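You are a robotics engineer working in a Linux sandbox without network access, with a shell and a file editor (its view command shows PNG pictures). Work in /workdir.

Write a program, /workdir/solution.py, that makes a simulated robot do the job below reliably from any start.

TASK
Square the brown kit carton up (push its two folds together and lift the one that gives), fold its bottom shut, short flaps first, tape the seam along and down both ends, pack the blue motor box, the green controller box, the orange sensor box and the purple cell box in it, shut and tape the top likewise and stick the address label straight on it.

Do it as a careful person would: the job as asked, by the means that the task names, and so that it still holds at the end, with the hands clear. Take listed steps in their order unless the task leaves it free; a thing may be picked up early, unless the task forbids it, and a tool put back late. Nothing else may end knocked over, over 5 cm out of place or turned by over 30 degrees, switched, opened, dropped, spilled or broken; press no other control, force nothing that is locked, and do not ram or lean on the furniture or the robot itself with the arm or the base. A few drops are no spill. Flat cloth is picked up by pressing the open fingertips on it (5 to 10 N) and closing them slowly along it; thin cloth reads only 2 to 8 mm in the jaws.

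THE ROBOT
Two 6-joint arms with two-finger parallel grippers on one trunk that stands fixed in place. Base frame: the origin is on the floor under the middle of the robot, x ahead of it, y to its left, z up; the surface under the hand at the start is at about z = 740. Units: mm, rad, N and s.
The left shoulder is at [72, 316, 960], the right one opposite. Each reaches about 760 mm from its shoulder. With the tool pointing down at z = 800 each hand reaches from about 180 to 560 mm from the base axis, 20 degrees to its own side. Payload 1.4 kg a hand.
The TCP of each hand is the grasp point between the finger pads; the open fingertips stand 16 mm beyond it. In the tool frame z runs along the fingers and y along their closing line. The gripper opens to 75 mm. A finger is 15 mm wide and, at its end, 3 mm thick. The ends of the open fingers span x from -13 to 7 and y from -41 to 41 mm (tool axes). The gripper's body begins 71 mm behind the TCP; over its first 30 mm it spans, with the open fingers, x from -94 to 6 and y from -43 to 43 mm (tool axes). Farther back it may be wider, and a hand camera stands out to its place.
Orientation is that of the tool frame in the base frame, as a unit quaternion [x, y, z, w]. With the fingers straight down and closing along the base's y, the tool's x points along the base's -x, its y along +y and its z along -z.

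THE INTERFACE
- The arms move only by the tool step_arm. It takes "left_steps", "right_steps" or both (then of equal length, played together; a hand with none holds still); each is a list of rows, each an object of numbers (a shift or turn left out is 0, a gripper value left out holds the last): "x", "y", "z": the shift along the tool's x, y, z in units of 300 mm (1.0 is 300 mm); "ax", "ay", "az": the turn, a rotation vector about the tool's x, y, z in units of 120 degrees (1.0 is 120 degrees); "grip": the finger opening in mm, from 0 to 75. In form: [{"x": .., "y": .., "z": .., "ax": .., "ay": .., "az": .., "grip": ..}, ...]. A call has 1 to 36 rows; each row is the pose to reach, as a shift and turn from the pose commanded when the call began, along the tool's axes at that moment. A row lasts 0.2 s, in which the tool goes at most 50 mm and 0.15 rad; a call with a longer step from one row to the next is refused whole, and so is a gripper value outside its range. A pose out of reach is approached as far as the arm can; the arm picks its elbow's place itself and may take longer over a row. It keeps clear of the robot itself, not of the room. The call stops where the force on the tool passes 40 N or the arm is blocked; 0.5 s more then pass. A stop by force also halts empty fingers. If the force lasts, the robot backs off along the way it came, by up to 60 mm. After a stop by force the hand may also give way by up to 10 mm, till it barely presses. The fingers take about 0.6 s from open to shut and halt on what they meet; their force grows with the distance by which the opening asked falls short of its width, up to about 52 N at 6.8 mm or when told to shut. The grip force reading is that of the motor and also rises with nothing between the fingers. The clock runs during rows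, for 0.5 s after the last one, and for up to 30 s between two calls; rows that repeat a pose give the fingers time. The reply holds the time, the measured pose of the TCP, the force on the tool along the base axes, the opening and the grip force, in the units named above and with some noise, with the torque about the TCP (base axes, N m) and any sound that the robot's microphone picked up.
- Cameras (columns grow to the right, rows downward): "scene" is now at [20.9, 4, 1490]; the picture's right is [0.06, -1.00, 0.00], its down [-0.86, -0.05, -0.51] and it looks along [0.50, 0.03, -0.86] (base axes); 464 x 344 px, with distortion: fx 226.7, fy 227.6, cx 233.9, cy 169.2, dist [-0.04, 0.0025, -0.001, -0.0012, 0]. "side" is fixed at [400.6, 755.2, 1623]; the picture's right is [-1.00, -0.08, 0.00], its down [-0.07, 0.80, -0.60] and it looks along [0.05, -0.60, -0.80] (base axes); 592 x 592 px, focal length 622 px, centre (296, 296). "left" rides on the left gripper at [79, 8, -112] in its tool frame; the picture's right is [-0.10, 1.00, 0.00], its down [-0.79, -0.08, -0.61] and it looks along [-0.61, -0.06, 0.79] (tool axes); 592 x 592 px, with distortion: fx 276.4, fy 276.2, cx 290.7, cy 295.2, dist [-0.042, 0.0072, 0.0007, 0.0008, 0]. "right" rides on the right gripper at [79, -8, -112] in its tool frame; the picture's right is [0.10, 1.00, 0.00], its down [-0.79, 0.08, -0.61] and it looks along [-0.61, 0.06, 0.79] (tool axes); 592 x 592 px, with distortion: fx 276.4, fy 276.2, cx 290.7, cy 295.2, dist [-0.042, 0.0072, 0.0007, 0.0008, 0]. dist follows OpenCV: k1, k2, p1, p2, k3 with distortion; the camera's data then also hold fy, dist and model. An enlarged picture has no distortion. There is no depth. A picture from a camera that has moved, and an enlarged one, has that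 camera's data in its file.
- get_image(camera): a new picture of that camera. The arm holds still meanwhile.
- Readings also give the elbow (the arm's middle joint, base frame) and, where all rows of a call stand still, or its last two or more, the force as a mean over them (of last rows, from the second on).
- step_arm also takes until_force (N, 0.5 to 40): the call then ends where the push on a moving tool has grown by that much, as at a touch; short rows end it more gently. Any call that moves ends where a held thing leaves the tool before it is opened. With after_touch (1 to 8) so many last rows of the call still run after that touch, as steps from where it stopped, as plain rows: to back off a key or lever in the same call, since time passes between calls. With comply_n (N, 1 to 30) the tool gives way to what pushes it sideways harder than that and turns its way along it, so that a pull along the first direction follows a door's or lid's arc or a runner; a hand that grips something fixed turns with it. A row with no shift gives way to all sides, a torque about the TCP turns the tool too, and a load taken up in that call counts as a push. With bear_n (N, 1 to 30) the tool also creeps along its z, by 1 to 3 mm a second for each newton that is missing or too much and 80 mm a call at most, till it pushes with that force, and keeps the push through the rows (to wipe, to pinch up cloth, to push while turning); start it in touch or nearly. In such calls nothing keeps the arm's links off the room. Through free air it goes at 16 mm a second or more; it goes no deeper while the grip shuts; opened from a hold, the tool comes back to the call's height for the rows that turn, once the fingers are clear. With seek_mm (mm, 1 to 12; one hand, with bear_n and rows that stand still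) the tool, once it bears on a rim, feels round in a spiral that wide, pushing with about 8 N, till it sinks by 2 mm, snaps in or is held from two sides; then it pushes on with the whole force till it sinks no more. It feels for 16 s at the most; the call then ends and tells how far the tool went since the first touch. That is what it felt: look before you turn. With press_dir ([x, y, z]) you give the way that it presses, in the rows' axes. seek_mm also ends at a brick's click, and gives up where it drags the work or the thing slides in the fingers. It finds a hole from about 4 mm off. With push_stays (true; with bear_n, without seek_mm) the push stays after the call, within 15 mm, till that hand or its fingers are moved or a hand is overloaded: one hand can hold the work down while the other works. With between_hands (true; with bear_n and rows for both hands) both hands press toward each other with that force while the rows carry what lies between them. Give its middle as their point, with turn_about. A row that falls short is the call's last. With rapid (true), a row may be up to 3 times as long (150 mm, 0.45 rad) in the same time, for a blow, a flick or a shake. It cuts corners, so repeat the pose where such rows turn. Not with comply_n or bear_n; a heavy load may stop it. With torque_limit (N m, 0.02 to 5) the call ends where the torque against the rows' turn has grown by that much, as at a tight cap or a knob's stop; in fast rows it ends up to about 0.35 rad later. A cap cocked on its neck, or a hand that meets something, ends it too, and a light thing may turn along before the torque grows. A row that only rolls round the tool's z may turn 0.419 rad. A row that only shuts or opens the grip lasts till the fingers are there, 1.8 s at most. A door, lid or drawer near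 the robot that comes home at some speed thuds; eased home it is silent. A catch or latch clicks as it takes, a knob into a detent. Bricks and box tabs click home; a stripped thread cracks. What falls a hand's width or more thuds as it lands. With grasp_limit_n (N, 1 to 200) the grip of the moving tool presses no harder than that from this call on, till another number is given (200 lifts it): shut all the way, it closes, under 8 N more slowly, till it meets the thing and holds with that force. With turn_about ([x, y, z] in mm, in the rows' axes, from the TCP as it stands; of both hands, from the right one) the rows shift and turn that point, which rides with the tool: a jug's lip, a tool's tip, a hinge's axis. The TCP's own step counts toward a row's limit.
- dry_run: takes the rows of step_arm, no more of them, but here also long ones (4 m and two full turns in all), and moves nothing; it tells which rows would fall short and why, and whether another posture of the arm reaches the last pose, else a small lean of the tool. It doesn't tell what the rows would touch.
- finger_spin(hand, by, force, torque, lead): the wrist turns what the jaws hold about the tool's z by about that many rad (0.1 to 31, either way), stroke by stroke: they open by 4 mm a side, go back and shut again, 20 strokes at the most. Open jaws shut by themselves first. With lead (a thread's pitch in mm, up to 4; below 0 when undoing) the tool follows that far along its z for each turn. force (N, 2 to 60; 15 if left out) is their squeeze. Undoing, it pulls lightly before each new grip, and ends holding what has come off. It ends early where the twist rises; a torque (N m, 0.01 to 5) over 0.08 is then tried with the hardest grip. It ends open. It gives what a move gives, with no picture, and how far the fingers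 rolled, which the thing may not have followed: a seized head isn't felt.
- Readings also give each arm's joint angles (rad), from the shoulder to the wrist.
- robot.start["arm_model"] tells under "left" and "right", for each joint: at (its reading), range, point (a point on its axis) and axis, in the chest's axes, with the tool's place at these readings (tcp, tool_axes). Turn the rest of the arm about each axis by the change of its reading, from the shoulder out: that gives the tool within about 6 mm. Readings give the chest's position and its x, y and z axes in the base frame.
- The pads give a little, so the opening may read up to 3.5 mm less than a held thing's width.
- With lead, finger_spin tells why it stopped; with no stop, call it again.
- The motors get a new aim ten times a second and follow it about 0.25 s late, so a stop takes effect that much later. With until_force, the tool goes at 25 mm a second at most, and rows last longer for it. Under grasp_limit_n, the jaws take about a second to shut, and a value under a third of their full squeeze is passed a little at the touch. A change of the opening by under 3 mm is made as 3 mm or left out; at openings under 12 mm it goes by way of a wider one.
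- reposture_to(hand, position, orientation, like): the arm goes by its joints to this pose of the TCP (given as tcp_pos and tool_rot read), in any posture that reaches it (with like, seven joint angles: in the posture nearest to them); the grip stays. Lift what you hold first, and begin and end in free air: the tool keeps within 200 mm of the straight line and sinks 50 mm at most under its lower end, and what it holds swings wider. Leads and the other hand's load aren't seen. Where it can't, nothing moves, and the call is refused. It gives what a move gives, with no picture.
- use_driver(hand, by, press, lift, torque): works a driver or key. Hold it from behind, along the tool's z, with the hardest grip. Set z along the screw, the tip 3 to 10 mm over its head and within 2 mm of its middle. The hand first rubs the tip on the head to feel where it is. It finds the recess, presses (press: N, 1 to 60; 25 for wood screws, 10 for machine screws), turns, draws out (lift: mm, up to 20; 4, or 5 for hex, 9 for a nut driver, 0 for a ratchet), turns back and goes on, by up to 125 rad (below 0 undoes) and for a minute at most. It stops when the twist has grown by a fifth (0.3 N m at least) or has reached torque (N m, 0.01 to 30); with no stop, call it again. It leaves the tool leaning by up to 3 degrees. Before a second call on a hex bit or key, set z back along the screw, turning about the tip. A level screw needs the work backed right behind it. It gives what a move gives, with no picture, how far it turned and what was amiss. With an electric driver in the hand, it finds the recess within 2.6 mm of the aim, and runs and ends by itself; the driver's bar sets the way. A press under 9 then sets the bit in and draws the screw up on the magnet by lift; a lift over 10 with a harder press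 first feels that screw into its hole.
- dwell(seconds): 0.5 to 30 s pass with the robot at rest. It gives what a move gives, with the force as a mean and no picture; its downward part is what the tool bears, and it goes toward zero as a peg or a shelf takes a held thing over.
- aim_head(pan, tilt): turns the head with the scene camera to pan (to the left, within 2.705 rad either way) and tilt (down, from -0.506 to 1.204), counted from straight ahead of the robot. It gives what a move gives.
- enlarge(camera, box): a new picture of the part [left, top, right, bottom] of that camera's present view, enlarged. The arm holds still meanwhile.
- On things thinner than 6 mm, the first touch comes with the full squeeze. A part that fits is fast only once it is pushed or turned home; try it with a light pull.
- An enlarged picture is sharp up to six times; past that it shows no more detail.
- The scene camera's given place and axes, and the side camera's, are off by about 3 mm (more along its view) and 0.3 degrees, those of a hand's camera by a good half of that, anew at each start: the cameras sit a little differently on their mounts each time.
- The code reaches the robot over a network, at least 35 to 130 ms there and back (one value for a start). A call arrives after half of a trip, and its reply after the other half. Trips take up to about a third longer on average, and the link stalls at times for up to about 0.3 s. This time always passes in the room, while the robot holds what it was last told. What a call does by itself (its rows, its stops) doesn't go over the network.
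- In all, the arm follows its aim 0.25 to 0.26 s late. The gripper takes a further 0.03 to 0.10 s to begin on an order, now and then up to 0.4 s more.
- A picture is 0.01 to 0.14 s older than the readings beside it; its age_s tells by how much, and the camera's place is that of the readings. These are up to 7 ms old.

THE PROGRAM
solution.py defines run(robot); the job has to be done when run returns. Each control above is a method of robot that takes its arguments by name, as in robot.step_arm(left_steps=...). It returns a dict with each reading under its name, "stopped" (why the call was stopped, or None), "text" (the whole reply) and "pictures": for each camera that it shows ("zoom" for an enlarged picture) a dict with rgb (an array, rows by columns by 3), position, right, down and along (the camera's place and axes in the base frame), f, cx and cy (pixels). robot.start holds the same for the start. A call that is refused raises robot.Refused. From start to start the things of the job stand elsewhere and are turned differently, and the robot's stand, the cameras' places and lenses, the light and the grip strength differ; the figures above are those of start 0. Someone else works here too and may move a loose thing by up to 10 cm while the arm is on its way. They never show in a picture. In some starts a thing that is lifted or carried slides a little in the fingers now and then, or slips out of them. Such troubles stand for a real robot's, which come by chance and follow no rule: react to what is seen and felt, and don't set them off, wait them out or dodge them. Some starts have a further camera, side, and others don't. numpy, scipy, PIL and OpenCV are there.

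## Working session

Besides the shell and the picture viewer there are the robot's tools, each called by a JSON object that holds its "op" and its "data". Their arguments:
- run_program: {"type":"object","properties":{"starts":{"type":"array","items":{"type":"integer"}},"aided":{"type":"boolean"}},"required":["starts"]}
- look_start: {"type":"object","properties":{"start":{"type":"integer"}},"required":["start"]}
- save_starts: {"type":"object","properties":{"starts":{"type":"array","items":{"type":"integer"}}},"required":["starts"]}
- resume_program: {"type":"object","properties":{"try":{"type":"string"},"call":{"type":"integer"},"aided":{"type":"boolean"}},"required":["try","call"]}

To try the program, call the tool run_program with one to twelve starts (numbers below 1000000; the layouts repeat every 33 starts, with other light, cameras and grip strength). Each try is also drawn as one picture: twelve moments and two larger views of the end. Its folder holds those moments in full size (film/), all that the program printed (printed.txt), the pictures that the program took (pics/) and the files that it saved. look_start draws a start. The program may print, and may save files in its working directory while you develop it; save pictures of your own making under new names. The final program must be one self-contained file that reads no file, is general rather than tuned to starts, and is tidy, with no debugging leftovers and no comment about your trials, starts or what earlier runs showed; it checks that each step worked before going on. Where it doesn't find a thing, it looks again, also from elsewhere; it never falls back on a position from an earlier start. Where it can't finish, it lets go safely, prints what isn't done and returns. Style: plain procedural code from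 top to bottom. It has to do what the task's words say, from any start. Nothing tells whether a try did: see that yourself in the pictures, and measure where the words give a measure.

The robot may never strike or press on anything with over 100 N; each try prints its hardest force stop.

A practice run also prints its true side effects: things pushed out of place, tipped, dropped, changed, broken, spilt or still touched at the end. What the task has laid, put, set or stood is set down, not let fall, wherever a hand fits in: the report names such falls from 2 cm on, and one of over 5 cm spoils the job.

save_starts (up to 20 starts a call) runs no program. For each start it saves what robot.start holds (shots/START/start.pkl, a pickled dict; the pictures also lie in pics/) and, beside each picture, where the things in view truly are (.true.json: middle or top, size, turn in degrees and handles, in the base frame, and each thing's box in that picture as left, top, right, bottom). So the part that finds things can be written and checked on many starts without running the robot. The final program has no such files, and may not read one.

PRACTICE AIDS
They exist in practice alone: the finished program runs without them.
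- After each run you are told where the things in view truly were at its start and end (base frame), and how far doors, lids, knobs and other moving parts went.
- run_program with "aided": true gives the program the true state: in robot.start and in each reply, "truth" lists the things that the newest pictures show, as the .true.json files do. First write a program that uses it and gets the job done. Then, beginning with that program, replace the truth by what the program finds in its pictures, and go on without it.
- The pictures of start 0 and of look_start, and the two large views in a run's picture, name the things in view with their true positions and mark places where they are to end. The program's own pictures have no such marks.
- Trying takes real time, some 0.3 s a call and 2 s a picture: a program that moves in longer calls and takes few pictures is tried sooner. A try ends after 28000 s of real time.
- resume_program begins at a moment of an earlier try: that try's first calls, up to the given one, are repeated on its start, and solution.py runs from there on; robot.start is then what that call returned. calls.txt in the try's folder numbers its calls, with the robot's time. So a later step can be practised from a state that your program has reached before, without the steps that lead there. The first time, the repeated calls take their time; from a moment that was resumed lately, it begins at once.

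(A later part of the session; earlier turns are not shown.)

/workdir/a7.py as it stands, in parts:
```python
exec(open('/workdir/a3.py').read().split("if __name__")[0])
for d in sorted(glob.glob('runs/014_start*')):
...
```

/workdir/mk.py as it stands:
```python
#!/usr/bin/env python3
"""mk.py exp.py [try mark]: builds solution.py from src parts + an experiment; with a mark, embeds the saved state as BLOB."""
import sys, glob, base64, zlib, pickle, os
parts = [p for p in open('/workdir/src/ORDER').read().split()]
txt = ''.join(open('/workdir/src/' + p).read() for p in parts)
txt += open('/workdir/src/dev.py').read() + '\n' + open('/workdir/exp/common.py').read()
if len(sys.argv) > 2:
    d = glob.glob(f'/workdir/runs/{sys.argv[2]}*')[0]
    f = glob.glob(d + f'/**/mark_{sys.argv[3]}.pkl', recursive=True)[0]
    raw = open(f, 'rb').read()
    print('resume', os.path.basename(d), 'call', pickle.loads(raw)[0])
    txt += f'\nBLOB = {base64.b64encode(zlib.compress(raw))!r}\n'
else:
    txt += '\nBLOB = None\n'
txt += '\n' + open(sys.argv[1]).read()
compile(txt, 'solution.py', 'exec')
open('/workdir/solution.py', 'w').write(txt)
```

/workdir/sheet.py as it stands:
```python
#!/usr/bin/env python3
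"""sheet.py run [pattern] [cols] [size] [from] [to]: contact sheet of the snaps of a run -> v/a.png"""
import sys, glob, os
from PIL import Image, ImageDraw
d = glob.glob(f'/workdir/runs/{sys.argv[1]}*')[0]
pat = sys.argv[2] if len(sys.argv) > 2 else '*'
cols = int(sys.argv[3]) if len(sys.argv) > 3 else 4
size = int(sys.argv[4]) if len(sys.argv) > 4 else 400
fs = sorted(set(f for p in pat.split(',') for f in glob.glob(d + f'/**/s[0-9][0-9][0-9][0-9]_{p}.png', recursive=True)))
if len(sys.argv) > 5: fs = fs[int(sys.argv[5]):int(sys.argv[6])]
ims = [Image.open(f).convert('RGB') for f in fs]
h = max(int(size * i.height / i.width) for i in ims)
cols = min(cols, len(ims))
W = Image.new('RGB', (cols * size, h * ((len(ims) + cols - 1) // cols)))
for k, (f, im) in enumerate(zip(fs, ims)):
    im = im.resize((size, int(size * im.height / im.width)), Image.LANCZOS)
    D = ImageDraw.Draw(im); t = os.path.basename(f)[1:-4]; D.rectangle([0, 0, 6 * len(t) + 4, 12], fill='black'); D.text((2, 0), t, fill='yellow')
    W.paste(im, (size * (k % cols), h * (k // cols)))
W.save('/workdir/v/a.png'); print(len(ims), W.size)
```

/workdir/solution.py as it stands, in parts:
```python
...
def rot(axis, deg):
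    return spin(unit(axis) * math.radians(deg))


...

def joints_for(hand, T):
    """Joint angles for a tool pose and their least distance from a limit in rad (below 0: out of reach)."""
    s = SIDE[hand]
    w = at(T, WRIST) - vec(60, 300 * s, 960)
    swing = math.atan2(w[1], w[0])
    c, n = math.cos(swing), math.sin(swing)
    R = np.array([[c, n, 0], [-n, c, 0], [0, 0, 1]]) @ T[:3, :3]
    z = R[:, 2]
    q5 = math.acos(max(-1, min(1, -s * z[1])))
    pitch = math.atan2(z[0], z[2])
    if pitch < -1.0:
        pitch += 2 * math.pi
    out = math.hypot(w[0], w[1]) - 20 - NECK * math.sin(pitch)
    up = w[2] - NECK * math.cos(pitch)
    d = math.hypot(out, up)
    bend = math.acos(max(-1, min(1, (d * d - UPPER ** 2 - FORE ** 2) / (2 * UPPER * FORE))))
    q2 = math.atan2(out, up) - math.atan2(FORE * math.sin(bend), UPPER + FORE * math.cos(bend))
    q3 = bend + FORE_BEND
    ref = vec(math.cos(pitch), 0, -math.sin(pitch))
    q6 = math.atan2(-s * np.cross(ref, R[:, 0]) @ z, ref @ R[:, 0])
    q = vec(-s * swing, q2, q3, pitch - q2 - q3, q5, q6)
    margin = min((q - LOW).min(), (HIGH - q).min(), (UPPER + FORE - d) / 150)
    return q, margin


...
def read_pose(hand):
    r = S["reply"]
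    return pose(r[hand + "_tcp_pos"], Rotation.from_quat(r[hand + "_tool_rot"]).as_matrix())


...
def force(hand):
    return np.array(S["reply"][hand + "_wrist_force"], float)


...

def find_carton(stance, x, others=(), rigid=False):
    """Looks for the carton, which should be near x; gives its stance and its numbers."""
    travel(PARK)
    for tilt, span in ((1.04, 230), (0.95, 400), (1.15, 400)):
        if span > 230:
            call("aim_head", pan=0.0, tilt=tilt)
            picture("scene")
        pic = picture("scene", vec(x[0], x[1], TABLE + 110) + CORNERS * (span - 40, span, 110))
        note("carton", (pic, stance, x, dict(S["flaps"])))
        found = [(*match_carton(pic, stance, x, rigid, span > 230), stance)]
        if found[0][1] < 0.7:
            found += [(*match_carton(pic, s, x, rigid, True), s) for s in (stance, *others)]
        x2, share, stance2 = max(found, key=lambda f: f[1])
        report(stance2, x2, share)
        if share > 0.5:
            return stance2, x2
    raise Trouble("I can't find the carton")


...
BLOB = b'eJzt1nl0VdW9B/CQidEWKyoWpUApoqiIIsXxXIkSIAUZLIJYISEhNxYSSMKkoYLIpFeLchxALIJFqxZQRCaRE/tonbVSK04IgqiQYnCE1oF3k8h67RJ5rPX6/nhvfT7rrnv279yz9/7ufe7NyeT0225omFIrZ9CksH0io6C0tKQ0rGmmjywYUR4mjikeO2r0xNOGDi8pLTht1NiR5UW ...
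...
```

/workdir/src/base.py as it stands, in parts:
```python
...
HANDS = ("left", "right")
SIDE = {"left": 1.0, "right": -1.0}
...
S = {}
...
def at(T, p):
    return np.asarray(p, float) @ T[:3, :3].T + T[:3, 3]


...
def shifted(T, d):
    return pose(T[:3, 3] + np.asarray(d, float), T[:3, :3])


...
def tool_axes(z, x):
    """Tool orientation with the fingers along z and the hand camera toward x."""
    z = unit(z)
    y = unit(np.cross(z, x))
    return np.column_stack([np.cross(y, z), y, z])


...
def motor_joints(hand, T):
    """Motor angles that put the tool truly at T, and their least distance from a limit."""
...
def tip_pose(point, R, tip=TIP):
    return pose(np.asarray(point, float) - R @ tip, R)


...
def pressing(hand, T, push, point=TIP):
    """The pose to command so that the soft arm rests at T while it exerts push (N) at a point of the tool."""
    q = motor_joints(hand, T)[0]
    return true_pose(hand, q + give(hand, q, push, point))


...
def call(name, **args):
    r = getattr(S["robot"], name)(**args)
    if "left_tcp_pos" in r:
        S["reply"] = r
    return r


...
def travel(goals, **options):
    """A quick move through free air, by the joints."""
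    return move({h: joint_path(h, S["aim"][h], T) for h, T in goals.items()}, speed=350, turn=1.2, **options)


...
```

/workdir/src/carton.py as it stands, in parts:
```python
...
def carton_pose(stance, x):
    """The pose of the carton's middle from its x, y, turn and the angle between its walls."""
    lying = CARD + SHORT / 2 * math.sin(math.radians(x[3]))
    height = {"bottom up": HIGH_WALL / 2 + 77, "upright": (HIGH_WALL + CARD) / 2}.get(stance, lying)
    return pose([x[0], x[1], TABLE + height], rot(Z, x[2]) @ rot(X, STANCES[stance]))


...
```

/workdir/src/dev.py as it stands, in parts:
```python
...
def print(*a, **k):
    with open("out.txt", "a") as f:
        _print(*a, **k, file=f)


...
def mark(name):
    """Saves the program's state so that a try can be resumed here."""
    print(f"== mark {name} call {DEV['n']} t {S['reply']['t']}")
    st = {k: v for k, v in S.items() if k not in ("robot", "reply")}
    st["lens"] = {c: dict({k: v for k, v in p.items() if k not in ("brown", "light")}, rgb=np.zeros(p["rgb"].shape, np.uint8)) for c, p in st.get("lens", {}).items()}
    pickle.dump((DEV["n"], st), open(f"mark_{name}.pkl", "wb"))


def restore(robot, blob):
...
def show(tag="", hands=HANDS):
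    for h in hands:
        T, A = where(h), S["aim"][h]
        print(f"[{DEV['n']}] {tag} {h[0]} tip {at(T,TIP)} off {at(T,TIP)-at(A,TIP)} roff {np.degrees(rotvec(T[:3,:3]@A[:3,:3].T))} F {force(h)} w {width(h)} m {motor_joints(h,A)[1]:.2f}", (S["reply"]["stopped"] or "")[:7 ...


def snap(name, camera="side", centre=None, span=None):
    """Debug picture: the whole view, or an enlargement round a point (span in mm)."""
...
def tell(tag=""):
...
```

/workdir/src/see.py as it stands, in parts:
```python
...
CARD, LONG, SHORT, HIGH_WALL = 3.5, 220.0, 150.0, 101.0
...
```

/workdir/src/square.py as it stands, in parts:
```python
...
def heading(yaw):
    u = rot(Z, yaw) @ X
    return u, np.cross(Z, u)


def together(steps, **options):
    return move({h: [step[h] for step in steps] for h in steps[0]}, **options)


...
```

{"op": "resume_program", "data": {"try": "030_start45", "call": 88, "aided": true}}

```text
start 45: the program ran to its end; ended at 132 s after 19 calls; force stops 0; side effects: none; picture: runs/048_start45/film.png
truly, at the start (base frame, mm): brown kit carton middle [479.0, 34.0, 742.0], turned -90.0 degrees; blue motor box middle [431.0, 501.0, 762.0], turned -42.0 degrees; brown kit carton inside top [435.0, 34.0, 818.0], turned -90.0 degrees; green controller box middle [499.0, 429.0, 759.0], turned -49.0 degrees; orange sensor box middle [354.0, 425.0, 760.0], turned -51.0 degrees; purple cell box middle [424.0, 353.0, 759.0], turned -40.0 degrees; address label middle [529.0, -450.0, 815.0], turned -90.0 degrees; red tape gun middle [476.0, -295.0, 769.0], turned 0.0 degrees; label feeder middle [555.0, -450.0, 777.0], turned -90.0 degrees; brown kit carton right bottom flap middle [394.0, -151.0, 744.0], turned to -0.0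 degrees (shut 90.0, open 0.0); order board middle [425.0, 425.0, 744.0], turned -45.0 degrees; brown kit carton back bottom flap middle [390.0, -116.0, 751.0], turned to 0.0 degrees (shut 90.0, open 0.0); brown kit carton right wall middle [479.0, -151.0, 744.0], turned to 2.0 degrees (shut 90.0, open 0.0); brown kit carton back wall middle [479.0, -116.0, 751.0], turned to 178.0 degrees (shut 90.0, open 0.0); brown kit carton back top flap middle [568.0, -116.0, 751.0], turned to 0.0 degrees (shut 90.0, open 0.0)
truly, at the end (base frame, mm): brown kit carton middle [362.0, 0.0, 866.0], turned -90.0 degrees; blue motor box middle [431.0, 501.0, 762.0], turned -42.0 degrees; brown kit carton inside top [439.0, 0.0, 911.0], turned -90.0 degrees; green controller box middle [499.0, 429.0, 759.0], turned -49.0 degrees; orange sensor box middle [354.0, 425.0, 760.0], turned -51.0 degrees; purple cell box middle [424.0, 353.0, 759.0], turned -40.0 degrees; address label middle [529.0, -450.0, 815.0], turned -90.0 degrees; order board middle [425.0, 425.0, 744.0], turned -45.0 degrees; red tape gun middle [423.0, -271.0, 769.0], turned 60.0 degrees; label feeder middle [555.0, -450.0, 777.0], turned -90.0 degrees; brown kit carton left bottom flap middle [439.0, 111.0, 951.0], turned to 0.0 degrees (shut 90.0, open 0.0); brown kit carton right bottom flap middle [439.0, -113.0, 951.0], turned to -0.0 degrees (shut 90.0, open 0.0); brown kit carton right wall middle [439.0, -113.0, 866.0], turned to 89.2 degrees (shut 90.0, open 0.0); brown kit carton left wall middle [439.0, 111.0, 866.0], turned to 89.2 degrees (shut 90.0, open 0.0); brown kit carton right top flap middle [439.0, -113.0, 782.0], turned to 1.0 degrees (shut 90.0, open 0.0); brown kit carton left top flap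 middle [439.0, 110.0, 782.0], turned to 1.2 degrees (shut 90.0, open 0.0)
truly, parts that move: brown kit carton right bottom flap turns from 90 (shut) to 0 (open) degrees: -0 at the start, -0 to -0 on the way, -0 at the end; brown kit carton back bottom flap turns from 90 (shut) to 0 (open) degrees: 0 at the start, 0 to 0 on the way, 0 at the end; brown kit carton right wall turns from 90 (shut) to 0 (open) degrees: 2 at the start, 2 to 90.9 on the way, 89.2 at the end; brown kit carton back wall turns from 90 (shut) to 0 (open) degrees: 178 at the start, 89.1 to 178 on the way, 90.8 at the end; brown kit carton back top flap turns from 90 (shut) to 0 (open) degrees: 0 at the start, 0 to 0 on the way, 0 at the end; brown kit carton left wall turns from 90 (shut) to 0 (open) degrees: 78.9 at the start, 78.9 to 90.9 on the way, 89.2 at the end; brown kit carton right top flap turns from 90 (shut) to 0 (open) degrees: 1 at the start, 1 to 1 on the way, 1 at the end; brown kit carton left top flap turns from 90 (shut) to 0 (open) degrees: 1.2 at the start, 1.2 to 1.2 on the way, 1.2 at the end
```

```bash
cd /workdir; cat runs/048_start45/out.txt; ./sheet.py 048 '*' 3 400
```

```text
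dips {'left': (24, 108), 'right': (27, 105)} 78 {'left': np.float64(27.0), 'right': np.float64(27.0)}
[93] lifted l tip [428.  157.7 852.6] off [ 31.9  34.9 -12.8] roff [ 3.6  0.4 11.3] F [ 2.  11.9 -4.3] w 40.0 m 0.22 
[93] lifted r tip [430.3 -67.7 852.1] off [ 32.9 -40.6 -22.4] roff [ -3.    2.9 -12.3] F [  0.  -12.1  -2.6] w 40.0 m 0.14 
[94]  carton ([454.0, 44.0, 767.0], -89.0, 0) bw=90.5 ltf=1.2 lw=89.5 rtf=1.0 rw=89.5
[95] turned l tip [429.  143.8 914.9] off [ 21.6  31.6 -21.2] roff [5.8 1.  7.8] F [-0.5  9.3 -3.5] w 40.0 m 0.10 
[95] turned r tip [430.3 -80.4 911.5] off [ 25.3 -31.3 -25.1] roff [-5.   2.4 -9.3] F [-1.  -8.4 -2.8] w 40.0 m 0.22 
[96]  carton ([413.0, 31.0, 826.0], -89.0, 27) bw=89.6 ltf=1.2 lw=90.5 rtf=1.0 rw=90.4
[97] turned l tip [439.2 127.1 947.2] off [ 17.6  30.3 -15.6] roff [ 5.5 -0.1  5.5] F [-4.1  9.4  0.1] w 40.0 m 0.07 
[97] turned r tip [437.2 -95.7 938.5] off [ 19.1 -31.2 -23.3] roff [-6.5  0.7 -7.4] F [-5.6 -9.1 -0.1] w 40.0 m 0.10 
[98]  carton ([386.0, 17.0, 870.0], -90.0, 52) bw=89.7 ltf=1.2 lw=90.3 rtf=1.0 rw=90.3
[99] turned l tip [450.6 111.6 925.1] off [ 14.2  31.5 -15.3] roff [ 5.7 -0.7  3.9] F [ 3.4 11.8 -0.3] w 40.0 m 0.05 
[99] turned r tip [ 441.7 -111.3  915.1] off [  5.2 -33.7 -24.5] roff [-7.7  1.1 -2.9] F [-6.6 -7.2 -0.6] w 40.0 m 0.06 
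[100]  carton ([368.0, 3.0, 875.0], -92.0, 77) bw=89.1 ltf=1.2 lw=90.9 rtf=1.0 rw=90.9
[101] down l tip [446.7 112.7 891.9] off [ 6.9 21.6 -6.9] roff [3.2 0.8 2.4] F [0.2 8.6 0.3] w 40.0 m 0.10 
[101] down r tip [ 447.3 -110.8  891.1] off [  7.3 -21.5  -7. ] roff [-4.2 -0.8 -1.7] F [  4.1 -10.9   1.1] w 39.8 m 0.11 
[102]  carton ([362.0, 0.0, 869.0], -90.0, 90) bw=91.1 ltf=1.2 lw=88.9 rtf=1.0 rw=88.9
[106] SEEN bottom up [443.3   1.2 -89.8  89.6] share 0.69 TRUE bottom up [439.   -1.1 -90.   89.2] rms 1.4 err [4.3 2.3 0.2 0.4]
[106]  carton ([362.0, 0.0, 866.0], -90.0, 90) ltf=1.2 lw=89.2 rtf=1.0 rw=89.2
== mark stand call 107 t 129.5
6 (1200, 800)
```

View /workdir/v/a.png

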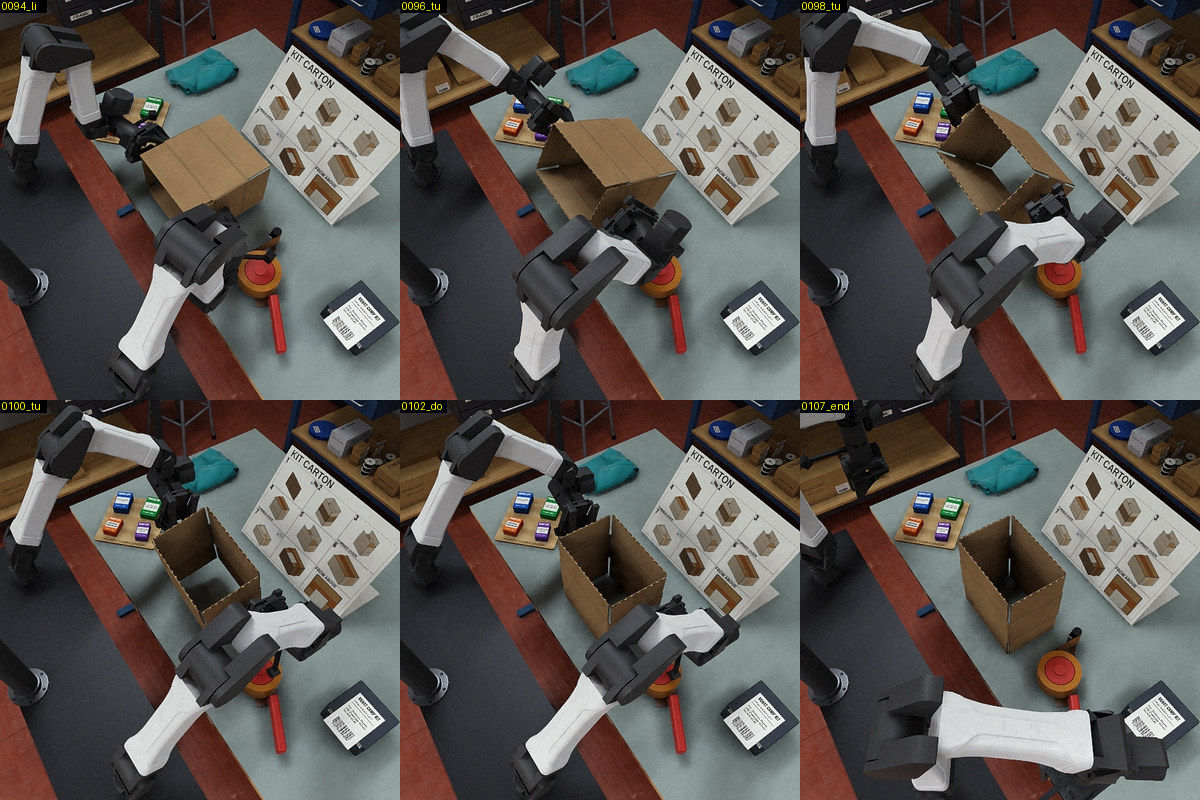

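```bash
cd /workdir; cat > src/flaps.py <<'EOF'


# ---------------------------------------------------------------- folding flaps

def mouth(stance, x):
    """The middle of the carton's upper opening, the way along its seam (to the right) and the way across it (ahead)."""
    return at(carton_pose(stance, x), [0, 0, 0]) + HIGH_WALL / 2 * Z, *heading(x[2])


def from_side(hand, u, lean):
    """Fingers pointing down and inward from the hand's own side, with the camera outward."""
    inward = SIDE[hand] * u
    return tool_axes(math.sin(math.radians(lean)) * inward - math.cos(math.radians(lean)) * Z, -inward)


def on_flap(hand, hinge, inward, angle, radius, R, push):
    """A fingertip on the outside of a flap that is folded in by an angle."""
    a = math.radians(angle)
    along, into = math.cos(a) * Z + math.sin(a) * inward, math.cos(a) * inward - math.sin(a) * Z
    return pressing(hand, tip_pose(hinge + radius * along - 6 * into, R), push * into)
EOF
echo "base.py see.py cal.py carton.py square.py turn.py flaps.py" > src/ORDER
cat > exp/fl1.py <<'EOF'
def run(robot):
    restore(robot,BLOB); x=S['x']; o,u,w=mouth('bottom up',x); print(o,u,w)
    def short(a,f,r=52,up=0):
        return {h:shifted(on_flap(h,o-SIDE[h]*111.75*u-3.5*Z,SIDE[h]*u,a,r,from_side(h,u,30),f),up*Z) for h in HANDS}
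    travel(short(-35,0,up=60),grips={h:0 for h in HANDS})
    together([short(-30,0),short(-12,0)],speed=100); show('pre')
    for angs in ((0,15,30),(45,60),(75,90),(110,130)):
        together([short(a,2) for a in angs],speed=70); show(f's{angs[-1]}'); snap('s','side',o,420); tell()
    call('dwell',seconds=3); show('dw')
    together([short(90,0),short(60,0,up=20),short(60,0,up=90)],speed=100); snap('sr','side',o,420); tell()
    mark('short')
    far={'left':1,'right':-1}
    def long(a,f,r=52,up=0,out=0):
        return {h:shifted(on_flap(h,o+far[h]*76.75*w,-far[h]*w,a,r,from_side(h,u,55),f),up*Z-SIDE[h]*out*u) for h in HANDS}
    for a in (-30,0,45,90): print(a,{h:round(motor_joints(h,T)[1],2) for h,T in long(a,3).items()})
    travel(long(-30,0,up=70,out=60))
    together([long(-30,0),long(-12,0)],speed=100); show('pre'); snap('l','side',o,420); tell()
    for angs in ((0,15,30),(45,60),(75,90),(96,)):
        together([long(a,3 if a<95 else 6) for a in angs],speed=70); show(f'l{angs[-1]}'); snap('l','side',o,420); tell()
    call('dwell',seconds=3); show('dw')
    together([long(70,0),long(40,0,up=20),long(40,0,up=70,out=80)],speed=100); snap('lr','side',o,420); tell()
    mark('long')
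EOF
./mk.py exp/fl1.py 048 stand
```

```text
resume 048_start45 call 107
```

{"op": "resume_program", "data": {"try": "048_start45", "call": 107, "aided": true}}

```text
start 45: the program crashed; ended at 132 s after 0 calls; force stops 0; side effects: none; picture: runs/049_start45/film.png
truly, at the start (base frame, mm): brown kit carton middle [479.0, 34.0, 742.0], turned -90.0 degrees; blue motor box middle [431.0, 501.0, 762.0], turned -42.0 degrees; brown kit carton inside top [435.0, 34.0, 818.0], turned -90.0 degrees; green controller box middle [499.0, 429.0, 759.0], turned -49.0 degrees; orange sensor box middle [354.0, 425.0, 760.0], turned -51.0 degrees; purple cell box middle [424.0, 353.0, 759.0], turned -40.0 degrees; address label middle [529.0, -450.0, 815.0], turned -90.0 degrees; red tape gun middle [476.0, -295.0, 769.0], turned 0.0 degrees; label feeder middle [555.0, -450.0, 777.0], turned -90.0 degrees; brown kit carton right bottom flap middle [394.0, -151.0, 744.0], turned to -0.0 degrees (shut 90.0, open 0.0); order board middle [425.0, 425.0, 744.0], turned -45.0 degrees; brown kit carton back bottom flap middle [390.0, -116.0, 751.0], turned to 0.0 degrees (shut 90.0, open 0.0); brown kit carton right wall middle [479.0, -151.0, 744.0], turned to 2.0 degrees (shut 90.0, open 0.0); brown kit carton back wall middle [479.0, -116.0, 751.0], turned to 178.0 degrees (shut 90.0, open 0.0); brown kit carton back top flap middle [568.0, -116.0, 751.0], turned to 0.0 degrees (shut 90.0, open 0.0)
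truly, at the end (base frame, mm): brown kit carton middle [362.0, 0.0, 866.0], turned -90.0 degrees; blue motor box middle [431.0, 501.0, 762.0], turned -42.0 degrees; brown kit carton inside top [439.0, 0.0, 911.0], turned -90.0 degrees; green controller box middle [499.0, 429.0, 759.0], turned -49.0 degrees; orange sensor box middle [354.0, 425.0, 760.0], turned -51.0 degrees; purple cell box middle [424.0, 353.0, 759.0], turned -40.0 degrees; address label middle [529.0, -450.0, 815.0], turned -90.0 degrees; order board middle [425.0, 425.0, 744.0], turned -45.0 degrees; red tape gun middle [423.0, -271.0, 769.0], turned 60.0 degrees; label feeder middle [555.0, -450.0, 777.0], turned -90.0 degrees; brown kit carton left bottom flap middle [439.0, 111.0, 951.0], turned to 0.0 degrees (shut 90.0, open 0.0); brown kit carton right bottom flap middle [439.0, -113.0, 951.0], turned to -0.0 degrees (shut 90.0, open 0.0); brown kit carton right wall middle [439.0, -113.0, 866.0], turned to 89.2 degrees (shut 90.0, open 0.0); brown kit carton left wall middle [439.0, 111.0, 866.0], turned to 89.2 degrees (shut 90.0, open 0.0); brown kit carton right top flap middle [439.0, -113.0, 782.0], turned to 1.0 degrees (shut 90.0, open 0.0); brown kit carton left top flap middle [439.0, 110.0, 782.0], turned to 1.2 degrees (shut 90.0, open 0.0)
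truly, parts that move: brown kit carton right bottom flap turns from 90 (shut) to 0 (open) degrees: -0 at the start, -0 to -0 on the way, -0 at the end; brown kit carton back bottom flap turns from 90 (shut) to 0 (open) degrees: 0 at the start, 0 to 0 on the way, 0 at the end; brown kit carton right wall turns from 90 (shut) to 0 (open) degrees: 2 at the start, 2 to 90.9 on the way, 89.2 at the end; brown kit carton back wall turns from 90 (shut) to 0 (open) degrees: 178 at the start, 89.1 to 178 on the way, 90.8 at the end; brown kit carton back top flap turns from 90 (shut) to 0 (open) degrees: 0 at the start, 0 to 0 on the way, 0 at the end; brown kit carton left wall turns from 90 (shut) to 0 (open) degrees: 78.9 at the start, 78.9 to 90.9 on the way, 89.2 at the end; brown kit carton right top flap turns from 90 (shut) to 0 (open) degrees: 1 at the start, 1 to 1 on the way, 1 at the end; brown kit carton left top flap turns from 90 (shut) to 0 (open) degrees: 1.2 at the start, 1.2 to 1.2 on the way, 1.2 at the end
Traceback (most recent call last):
  File "solution.py", line 1137, in run
    travel(short(-35,0,up=60),grips={h:0 for h in HANDS})
    ~~~~~~^^^^^^^^^^^^^^^^^^^^^^^^^^^^^^^^^^^^^^^^^^^^^^^
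  File "solution.py", line 292, in travel
    return move({h: joint_path(h, S["aim"][h], T) for h, T in goals.items()}, speed=350, turn=1.2, **options)
  File "solution.py", line 907, in move
    out = _move(*a, **k)
  File "solution.py", line 270, in move
    raise Trouble(f"the {h} hand can't reach {aim[h][:3, 3].round()} with joints {np.degrees(q).round()}")
<run_path>.Trouble: the right hand can't reach [ 444. -156. 1026.] with joints [ 14.  31.  55.  89.  61. -76.]
```

```bash
cd /workdir; cat runs/049_start45/out.txt; ./sheet.py 049 '*' 4 400
```

```text
[443.3   1.2 918. ] [ 0. -1.  0.] [ 1.  0. -0.]Traceback (most recent call last):
  File "/workdir/./sheet.py", line 12, in <module>
    h = max(int(size * i.height / i.width) for i in ims)
ValueError: max() iterable argument is empty
```

View /workdir/v/a.png

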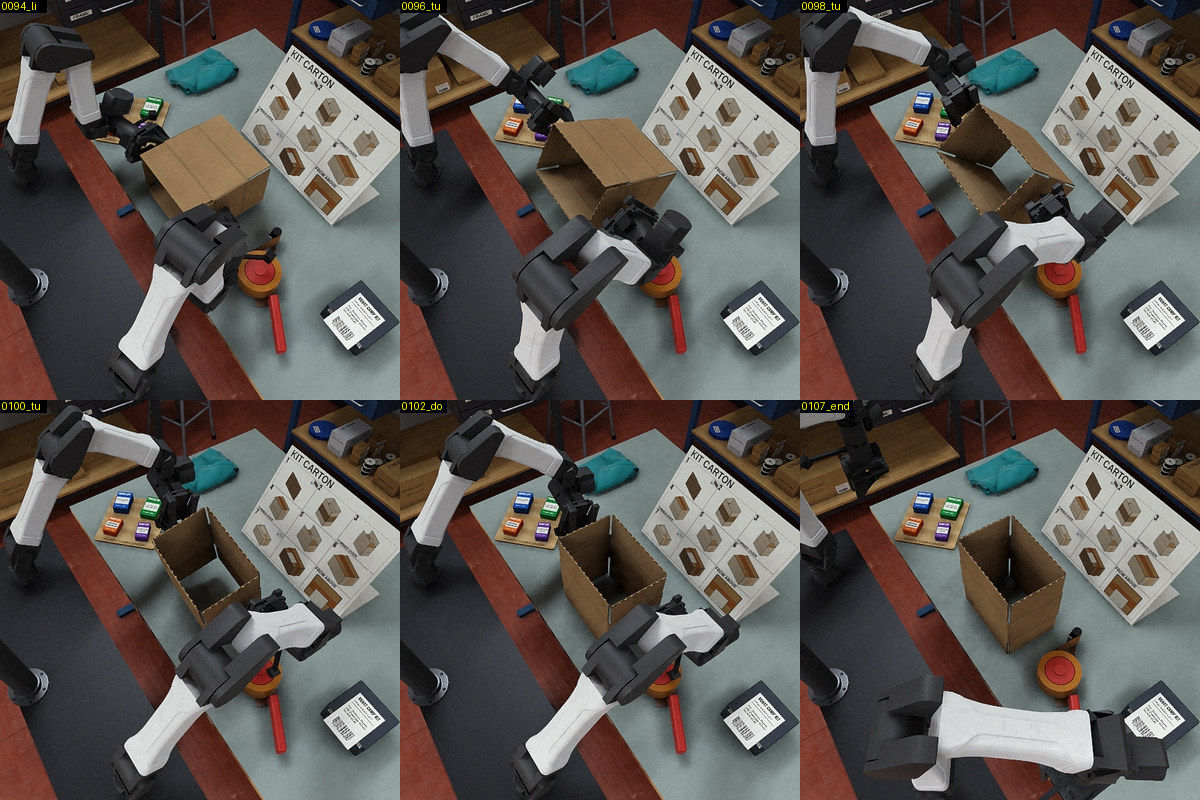

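```bash
cd /workdir; cat lib.py; cat > dry.py <<'EOF'
#!/usr/bin/env python3
"""dry.py: runs solution.py (with a BLOB) on an ideal robot; prints the least reach margin of each call."""
import runpy, numpy as np, os, sys, pickle, zlib, base64, math
from scipy.spatial.transform import Rotation
os.makedirs('/tmp/dry',exist_ok=True); os.chdir('/tmp/dry')
for f in os.listdir('.'): os.remove(f)
g={'__name__':'sol'}; exec(compile(open('/workdir/solution.py').read(),'solution.py','exec'),g)
n,st=pickle.loads(zlib.decompress(base64.b64decode(g['BLOB'])))
class R:
    class Refused(Exception): pass
    def __init__(s): s.T={h:st['sent'][h].copy() for h in g['HANDS']}; s.w={h:75. for h in s.T}; s.t=0; s.start=s.reply(); s.n=0
    def reply(s):
        r={'t':s.t,'stopped':None,'text':'','pictures':{}}
        for h,T in s.T.items(): r.update({h+'_tcp_pos':T[:3,3].tolist(),h+'_tool_rot':Rotation.from_matrix(T[:3,:3]).as_quat().tolist(),h+'_wrist_force':[0,0,0],h+'_torque':[0,0,0],h+'_width':s.w[h],h+'_finger_force':0})
        return r
    def step_arm(s,**k):
        out=[]
        for h in s.T:
            rows=k.get(h+'_steps')
            if not rows: continue
            P=[s.T[h]@g['pose'](np.array([r['x'],r['y'],r['z']])*300,g['spin'](np.array([r['ax'],r['ay'],r['az']])*math.radians(120))) for r in rows]
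            gaps=[g['gap'](a,b) for a,b in zip([s.T[h]]+P,P)]; f=3 if k.get('rapid') else 1
            assert max(d for d,a in gaps)<=50*f and max(a for d,a in gaps)<=0.15*f,('too long',h,max(d for d,a in gaps),max(a for d,a in gaps))
            q,m=min((g['joints_for'](h,T) for T in P),key=lambda c:c[1]); s.T[h]=P[-1]; s.w[h]=rows[-1].get('grip',s.w[h]); nr=len(rows)
            if m<0.06 or '-v' in sys.argv: out.append(f"{h[0]} m {m:.2f} q {np.degrees(q).round()}")
        s.t+=0.2*nr+0.5
        if out: print(g['DEV']['n']+1,*out)
        return s.reply()
    def __getattr__(s,name): return lambda **k: s.reply()
for name in ('snap','tipsnap','views','tell','show','gshow','gunpic','mark','note','settle'): g[name]=lambda *a,**k: None
g['find_carton']=lambda stance,x,*a,**k:(stance,np.array(x,float))
g['print']=print
r=R()
try: g['run'](r); print('dry ok, t %.0f'%r.t)
except g['Trouble'] as e:
    import traceback; print('TROUBLE',e,[ (f.name,f.line[:70]) for f in traceback.extract_tb(e.__traceback__)[1:3]])
EOF
chmod +x dry.py
python3 - <<'EOF'
import re
s=open('/workdir/src/flaps.py').read()
s=s.replace('''def from_side(hand, u, lean):
    """Fingers pointing down and inward from the hand's own side, with the camera outward."""
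    inward = SIDE[hand] * u
    return tool_axes(math.sin(math.radians(lean)) * inward - math.cos(math.radians(lean)) * Z, -inward)''','''def from_side(hand, u, lean, ahead):
    """Fingers pointing down, inward from the hand's own side and a little ahead, with the camera outward."""
    inward = SIDE[hand] * u
    return rot(u, ahead) @ tool_axes(math.sin(math.radians(lean)) * inward - math.cos(math.radians(lean)) * Z, -inward)''')
open('/workdir/src/flaps.py','w').write(s)
s=open('/workdir/exp/fl1.py').read()
s=s.replace("o-SIDE[h]*111.75*u-3.5*Z,SIDE[h]*u,a,r,from_side(h,u,30)","o-SIDE[h]*111.75*u-3.5*Z+15*w,SIDE[h]*u,a,r,from_side(h,u,30,15)").replace("from_side(h,u,55)","from_side(h,u,55,30)")
open('/workdir/exp/fl1.py','w').write(s)
EOF
./mk.py exp/fl1.py 048 stand; ./dry.py -v
```

```text
import glob,pickle,os,sys,json
from PIL import Image
for p in open('/workdir/src/ORDER').read().split(): exec(compile(open('/workdir/src/'+p).read(),p,'exec'))
np.set_printoptions(precision=1, suppress=True, linewidth=170)
def grid(ims,cols,size,out='/workdir/v/a.png'):
    ims=[cv2.resize(np.ascontiguousarray(i),(size,int(size*i.shape[0]/i.shape[1])),interpolation=cv2.INTER_AREA) for i in ims]
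    h=max(i.shape[0] for i in ims); W=np.zeros((h*((len(ims)+cols-1)//cols),size*cols,3),np.uint8)
    for k,i in enumerate(ims): W[h*(k//cols):h*(k//cols)+i.shape[0],size*(k%cols):size*(k%cols+1)]=i
    Image.fromarray(W).save(out)
def tr(start,name):
    for t in start['truth']:
        if t['name'].replace('brown kit ','')==name: return t
resume 048_start45 call 107
[443.3   1.2 918. ] [ 0. -1.  0.] [ 1.  0. -0.]
108 l m 0.35 q [-27.  -4. 111.  68.  89. -40.] r m 0.26 q [-26.   1. 107.  73.  87. -38.]
109 l m 0.59 q [ 17.  12.  88.  54.  67. -74.] r m 0.46 q [ 15.  17.  82.  61.  65. -76.]
110 l m 0.74 q [ 21.  13.  93.  46.  67. -71.] r m 0.61 q [ 18.  18.  87.  53.  65. -72.]
111 l m 0.76 q [ 27.  17.  92.  42.  70. -64.] r m 0.66 q [ 25.  22.  86.  50.  68. -66.]
112 l m 0.80 q [ 29.  18.  94.  39.  71. -63.] r m 0.70 q [ 26.  23.  88.  47.  69. -65.]
113 l m 0.89 q [ 30.  20.  98.  34.  73. -62.] r m 0.78 q [ 26.  25.  92.  41.  70. -64.]
115 l m 0.40 q [ 28.  19.  70.  61.  72. -63.] r m 0.32 q [ 25.  24.  63.  69.  69. -65.]
-30 {'left': 0.72, 'right': np.float64(0.7)}
0 {'left': np.float64(0.82), 'right': np.float64(0.8)}
45 {'left': np.float64(0.87), 'right': np.float64(0.89)}
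90 {'left': np.float64(0.92), 'right': np.float64(0.87)}
116 l m 0.45 q [ 25.  19.  73.  53.  65. -66.] r m 0.43 q [ 26.  19.  72.  63.  67. -65.]
117 l m 0.62 q [ 18.  23.  84.  23.  48. -70.] r m 0.70 q [ 38.  -7. 135.  -1.  62. -54.]
118 l m 0.81 q [ 25.  24.  94.   8.  52. -64.] r m 0.78 q [ 36.  -4. 130.   1.  61. -56.]
119 l m 0.90 q [ 28.  18. 107.   6.  53. -61.] r m 0.89 q [ 31.   4. 124.   2.  60. -59.]
120 l m 0.93 q [ 29.  16. 114.   0.  55. -60.] r m 0.88 q [ 30.  13. 124.  -3.  56. -60.]
121 l m 0.96 q [ 29.  18. 118.  -5.  57. -60.] r m 0.86 q [ 30.  15. 126.   0.  57. -59.]
123 l m 0.77 q [ 16.   8.  99.  24.  46. -72.] r m 0.78 q [ 18.  -6. 116.  27.  47. -69.]
dry ok, t 23
```

{"op": "resume_program", "data": {"try": "048_start45", "call": 107, "aided": true}}

```text
start 45: the program ran to its end; ended at 172 s after 27 calls; force stops 0; side effects: none; picture: runs/050_start45/film.png
truly, at the start (base frame, mm): brown kit carton middle [479.0, 34.0, 742.0], turned -90.0 degrees; blue motor box middle [431.0, 501.0, 762.0], turned -42.0 degrees; brown kit carton inside top [435.0, 34.0, 818.0], turned -90.0 degrees; green controller box middle [499.0, 429.0, 759.0], turned -49.0 degrees; orange sensor box middle [354.0, 425.0, 760.0], turned -51.0 degrees; purple cell box middle [424.0, 353.0, 759.0], turned -40.0 degrees; address label middle [529.0, -450.0, 815.0], turned -90.0 degrees; red tape gun middle [476.0, -295.0, 769.0], turned 0.0 degrees; label feeder middle [555.0, -450.0, 777.0], turned -90.0 degrees; brown kit carton right bottom flap middle [394.0, -151.0, 744.0], turned to -0.0 degrees (shut 90.0, open 0.0); order board middle [425.0, 425.0, 744.0], turned -45.0 degrees; brown kit carton back bottom flap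 middle [390.0, -116.0, 751.0], turned to 0.0 degrees (shut 90.0, open 0.0); brown kit carton right wall middle [479.0, -151.0, 744.0], turned to 2.0 degrees (shut 90.0, open 0.0); brown kit carton back wall middle [479.0, -116.0, 751.0], turned to 178.0 degrees (shut 90.0, open 0.0); brown kit carton back top flap middle [568.0, -116.0, 751.0], turned to 0.0 degrees (shut 90.0, open 0.0)
truly, at the end (base frame, mm): brown kit carton middle [413.0, -5.0, 866.0], turned -68.0 degrees; blue motor box middle [431.0, 501.0, 762.0], turned -42.0 degrees; brown kit carton inside top [485.0, 24.0, 911.0], turned -68.0 degrees; green controller box middle [499.0, 429.0, 759.0], turned -49.0 degrees; orange sensor box middle [354.0, 425.0, 760.0], turned -51.0 degrees; purple cell box middle [424.0, 353.0, 759.0], turned -40.0 degrees; address label middle [529.0, -450.0, 815.0], turned -90.0 degrees; brown kit carton left bottom flap middle [449.0, 109.0, 950.0], turned to 12.3 degrees (shut 90.0, open 0.0); brown kit carton front bottom flap middle [414.0, -5.0, 955.0], turned to 0.8 degrees (shut 90.0, open 0.0); brown kit carton back bottom flap middle [562.0, 31.0, 955.0], turned to 1.0 degrees (shut 90.0, open 0.0); brown kit carton right bottom flap middle [528.0, -84.0, 950.0], turned to 10.8 degrees (shut 90.0, open 0.0); brown kit carton left wall middle [446.0, 117.0, 866.0], turned to 81.5 degrees (shut 90.0, open 0.0); brown kit carton back wall middle [562.0, 31.0, 866.0], turned to 98.5 degrees (shut 90.0, open 0.0); brown kit carton right wall middle [529.0, -91.0, 866.0], turned to 81.5 degrees (shut 90.0, open 0.0); brown kit carton left top flap middle [446.0, 116.0, 781.0], turned to 1.2 degrees (shut 90.0, open 0.0); brown kit carton front top flap middle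 [412.0, -5.0, 778.0], turned to -0.9 degrees (shut 90.0, open 0.0)
truly, parts that move: brown kit carton right bottom flap turns from 90 (shut) to 0 (open) degrees: -0 at the start, -0 to 25.5 on the way, 10.8 at the end; brown kit carton back bottom flap turns from 90 (shut) to 0 (open) degrees: 0 at the start, 0 to 1 on the way, 1 at the end; brown kit carton right wall turns from 90 (shut) to 0 (open) degrees: 2 at the start, 2 to 89.2 on the way, 81.5 at the end; brown kit carton back wall turns from 90 (shut) to 0 (open) degrees: 178 at the start, 90.8 to 178 on the way, 98.5 at the end; brown kit carton back top flap turns from 90 (shut) to 0 (open) degrees: 0 at the start, 0 to 7.4 on the way, 7.4 at the end; brown kit carton left bottom flap turns from 90 (shut) to 0 (open) degrees: 0 at the start, 0 to 27.4 on the way, 12.3 at the end; brown kit carton left wall turns from 90 (shut) to 0 (open) degrees: 89.2 at the start, 76.8 to 89.2 on the way, 81.5 at the end; brown kit carton right top flap turns from 90 (shut) to 0 (open) degrees: 1 at the start, 1 to 1 on the way, 1 at the end
```

```bash
cd /workdir; cat runs/050_start45/out.txt; ./sheet.py 050 '*' 4 400
```

```text
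[443.3   1.2 918. ] [ 0. -1.  0.] [ 1.  0. -0.]
[109] pre l tip [456.1 131.9 965.2] off [-1.6  2.2  1.2] roff [-0.3  0.3 -0.1] F [-1.5  0.7 -0.5] w 0.0 m 0.69 
[109] pre r tip [ 457.3 -127.6  966.4] off [-1.6 -0.4  2.2] roff [ 0.4 -0.1 -0.2] F [-3.3 -0.5 -0.8] w 0.0 m 0.60 
[110] s30 l tip [457.9 106.  958.6] off [ 3.6 21.8 -1.7] roff [ 3.1 -0.2  2.7] F [-5.1  6.6 -2.2] w 0.0 m 0.73 
[110] s30 r tip [ 457.7 -103.6  960.2] off [  1.9 -22.4  -0.6] roff [-3.2 -0.2 -2.6] F [-5.6 -6.7 -0.2] w 0.0 m 0.64 
[111]  carton ([362.0, 0.0, 866.0], -90.0, 90) bw=91.0 lbf=13.0 ltf=1.2 lw=89.0 rbf=12.3 rtf=1.0 rw=89.0
[112] s60 l tip [461.5 106.  943.7] off [ 9.9 36.9  5.7] roff [ 5.2 -1.8  4.3] F [-0.4  6.9  2.7] w 0.0 m 0.78 
[112] s60 r tip [ 461.6 -104.6  943.4] off [  8.  -38.8   4.5] roff [-5.8 -1.1 -4.7] F [ 2.4 -6.3  4.3] w 0.0 m 0.67 
[113]  carton ([362.0, 0.0, 866.0], -90.0, 90) bw=91.0 lbf=19.3 ltf=1.2 lw=89.0 rbf=18.8 rtf=1.0 rw=89.0
[114] s90 l tip [468.3 110.8 925. ] off [18.4 44.5 15.8] roff [ 6.3 -3.8  5.5] F [1.4 9.6 7.7] w 0.0 m 0.84 
[114] s90 r tip [ 466.9 -110.1  924.9] off [ 14.7 -47.3  14.7] roff [-6.9 -2.7 -5.7] F [ 0.2 -9.5  6. ] w 0.0 m 0.74 
[115]  carton ([363.0, 0.0, 866.0], -90.0, 90) bw=91.0 lbf=25.1 ltf=1.2 lw=89.0 rbf=24.4 rtf=1.0 rw=89.0
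[116] s130 l tip [497.2 111.1 919.6] off [46.5 29.7 45.3] roff [  2.9 -10.6   6.2] F [ 1.4  6.7 11.6] w 0.0 m 0.96 
[116] s130 r tip [ 496.3 -110.3  921.7] off [ 43.5 -32.1  46.5] roff [ -3.5 -10.   -6. ] F [ 0.4 -6.8 12.9] w 0.0 m 0.86 
[117]  carton ([389.0, 1.0, 866.0], -90.0, 91) bw=91.3 lbf=27.4 ltf=1.2 lw=88.7 rbf=25.5 rtf=1.0 rw=88.7
[118] dw l tip [497.2 111.1 919.6] off [46.5 29.7 45.3] roff [  2.8 -10.7   6.2] F [ 0.8  8.2 12.4] w 0.0 m 0.96 
[118] dw r tip [ 496.3 -110.3  921.6] off [ 43.5 -32.1  46.4] roff [ -3.5 -10.   -6. ] F [-0.1 -7.5 11.7] w 0.0 m 0.86 
[120]  carton ([367.0, 2.0, 866.0], -90.0, 90) bw=92.3 lbf=12.5 ltf=1.2 lw=87.7 rbf=11.4 rtf=1.0 rw=87.7
== mark short call 120 t 149.4
-30 {'left': 0.72, 'right': np.float64(0.7)}
0 {'left': np.float64(0.82), 'right': np.float64(0.8)}
45 {'left': np.float64(0.87), 'right': np.float64(0.89)}
90 {'left': np.float64(0.92), 'right': np.float64(0.87)}
[122] pre l tip [546.1   2.5 983.2] off [ 9.5  1.  15.8] roff [-1.1 -3.2 -0.1] F [ 4.3 -0.9  2.7] w 0.0 m 0.78 
[122] pre r tip [348.6   2.2 967.3] off [-1.3  1.3 -0.4] roff [-0.   0.1  0.1] F [-2.1 -1.1 -1.1] w 0.0 m 0.75 
[123]  carton ([361.0, 1.0, 866.0], -87.0, 90) bbf=1.0 btf=7.0 bw=95.9 ftf=1.3 lbf=12.5 lw=84.1 rbf=11.4 rw=84.1
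[124] l30 l tip [531.5   7.7 995.1] off [54.   6.8 50.6] roff [ -2.4 -14.5   3.8] F [12.8  0.1  4.1] w 0.0 m 0.85 
[124] l30 r tip [366.5   4.4 959.2] off [-31.6  10.9  -3.9] roff [1.4 5.5 4.6] F [-9.1 -3.   1. ] w 0.0 m 0.87 
[125]  carton ([370.0, 1.0, 866.0], -77.0, 90) btf=7.4 bw=102.9 ftf=1.5 lbf=12.4 lw=77.1 rbf=11.2 rw=77.1
[126] l60 l tip [532.4  17.7 996.1] off [74.6 10.9 75.3] roff [ -3.4 -19.8   5.8] F [12.6  0.6  6. ] w 0.0 m 0.89 
[126] l60 r tip [368.1   6.3 938.5] off [-40.6  14.9   5.3] roff [2.8 6.4 5.8] F [-11.3  -1.8   7.1] w 0.0 m 0.90 
[127]  carton ([372.0, 2.0, 866.0], -76.0, 90) bw=99.9 lbf=12.4 ltf=1.2 lw=80.1 rbf=11.1 rw=80.1
[128] l90 l tip [ 546.7   24.7 1000.1] off [0. 0. 0.] roff [0. 0. 0.] F [-0.2  0.7  1.2] w 0.0 m 0.92 stopped in row 4 (left hand): the arm was blocked; the commanded pose 
[128] l90 r tip [377.6  13.6 938.3] off [0. 0. 0.] roff [0. 0. 0.] F [0.5 0.1 0.4] w 0.0 m 0.81 stopped in row 4 (left hand): the arm was blocked; the commanded pose 
[129]  carton ([384.0, 9.0, 866.0], -76.0, 90) bw=100.2 lbf=12.3 ltf=1.2 lw=79.8 rbf=10.9 rw=79.8
[130] l96 l tip [544.3  27.  994.9] off [0. 0. 0.] roff [0. 0. 0.] F [-1.8  1.3  1.2] w 0.0 m 0.92 stopped in row 12 (left hand): the arm was blocked; the commanded pose
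[130] l96 r tip [381.2  17.  938.3] off [0. 0. 0.] roff [0. 0. 0.] F [-1.2 -0.9  0.7] w 0.0 m 0.79 stopped in row 12 (left hand): the arm was blocked; the commanded pose
[131]  carton ([386.0, 11.0, 866.0], -75.0, 90) bw=98.9 ftf=-1.2 lbf=12.3 ltf=1.2 lw=81.1 rbf=10.8 rw=81.1
[132] dw l tip [544.2  27.3 995.9] off [-0.1  0.3  1. ] roff [-0.2  0.5  0.1] F [ 0.6  0.  -0.6] w 0.0 m 0.92 
[132] dw r tip [381.8  16.4 938.1] off [ 0.7 -0.6 -0.2] roff [-0.1 -0.  -0.4] F [-1.5  0.   1.6] w 0.0 m 0.79 
[134]  carton ([413.0, -5.0, 866.0], -68.0, 90) bbf=1.0 bw=98.5 lbf=12.3 ltf=1.2 lw=81.5 rbf=10.8 rw=81.5
== mark long call 134 t 171.3
11 (1600, 1200)
```

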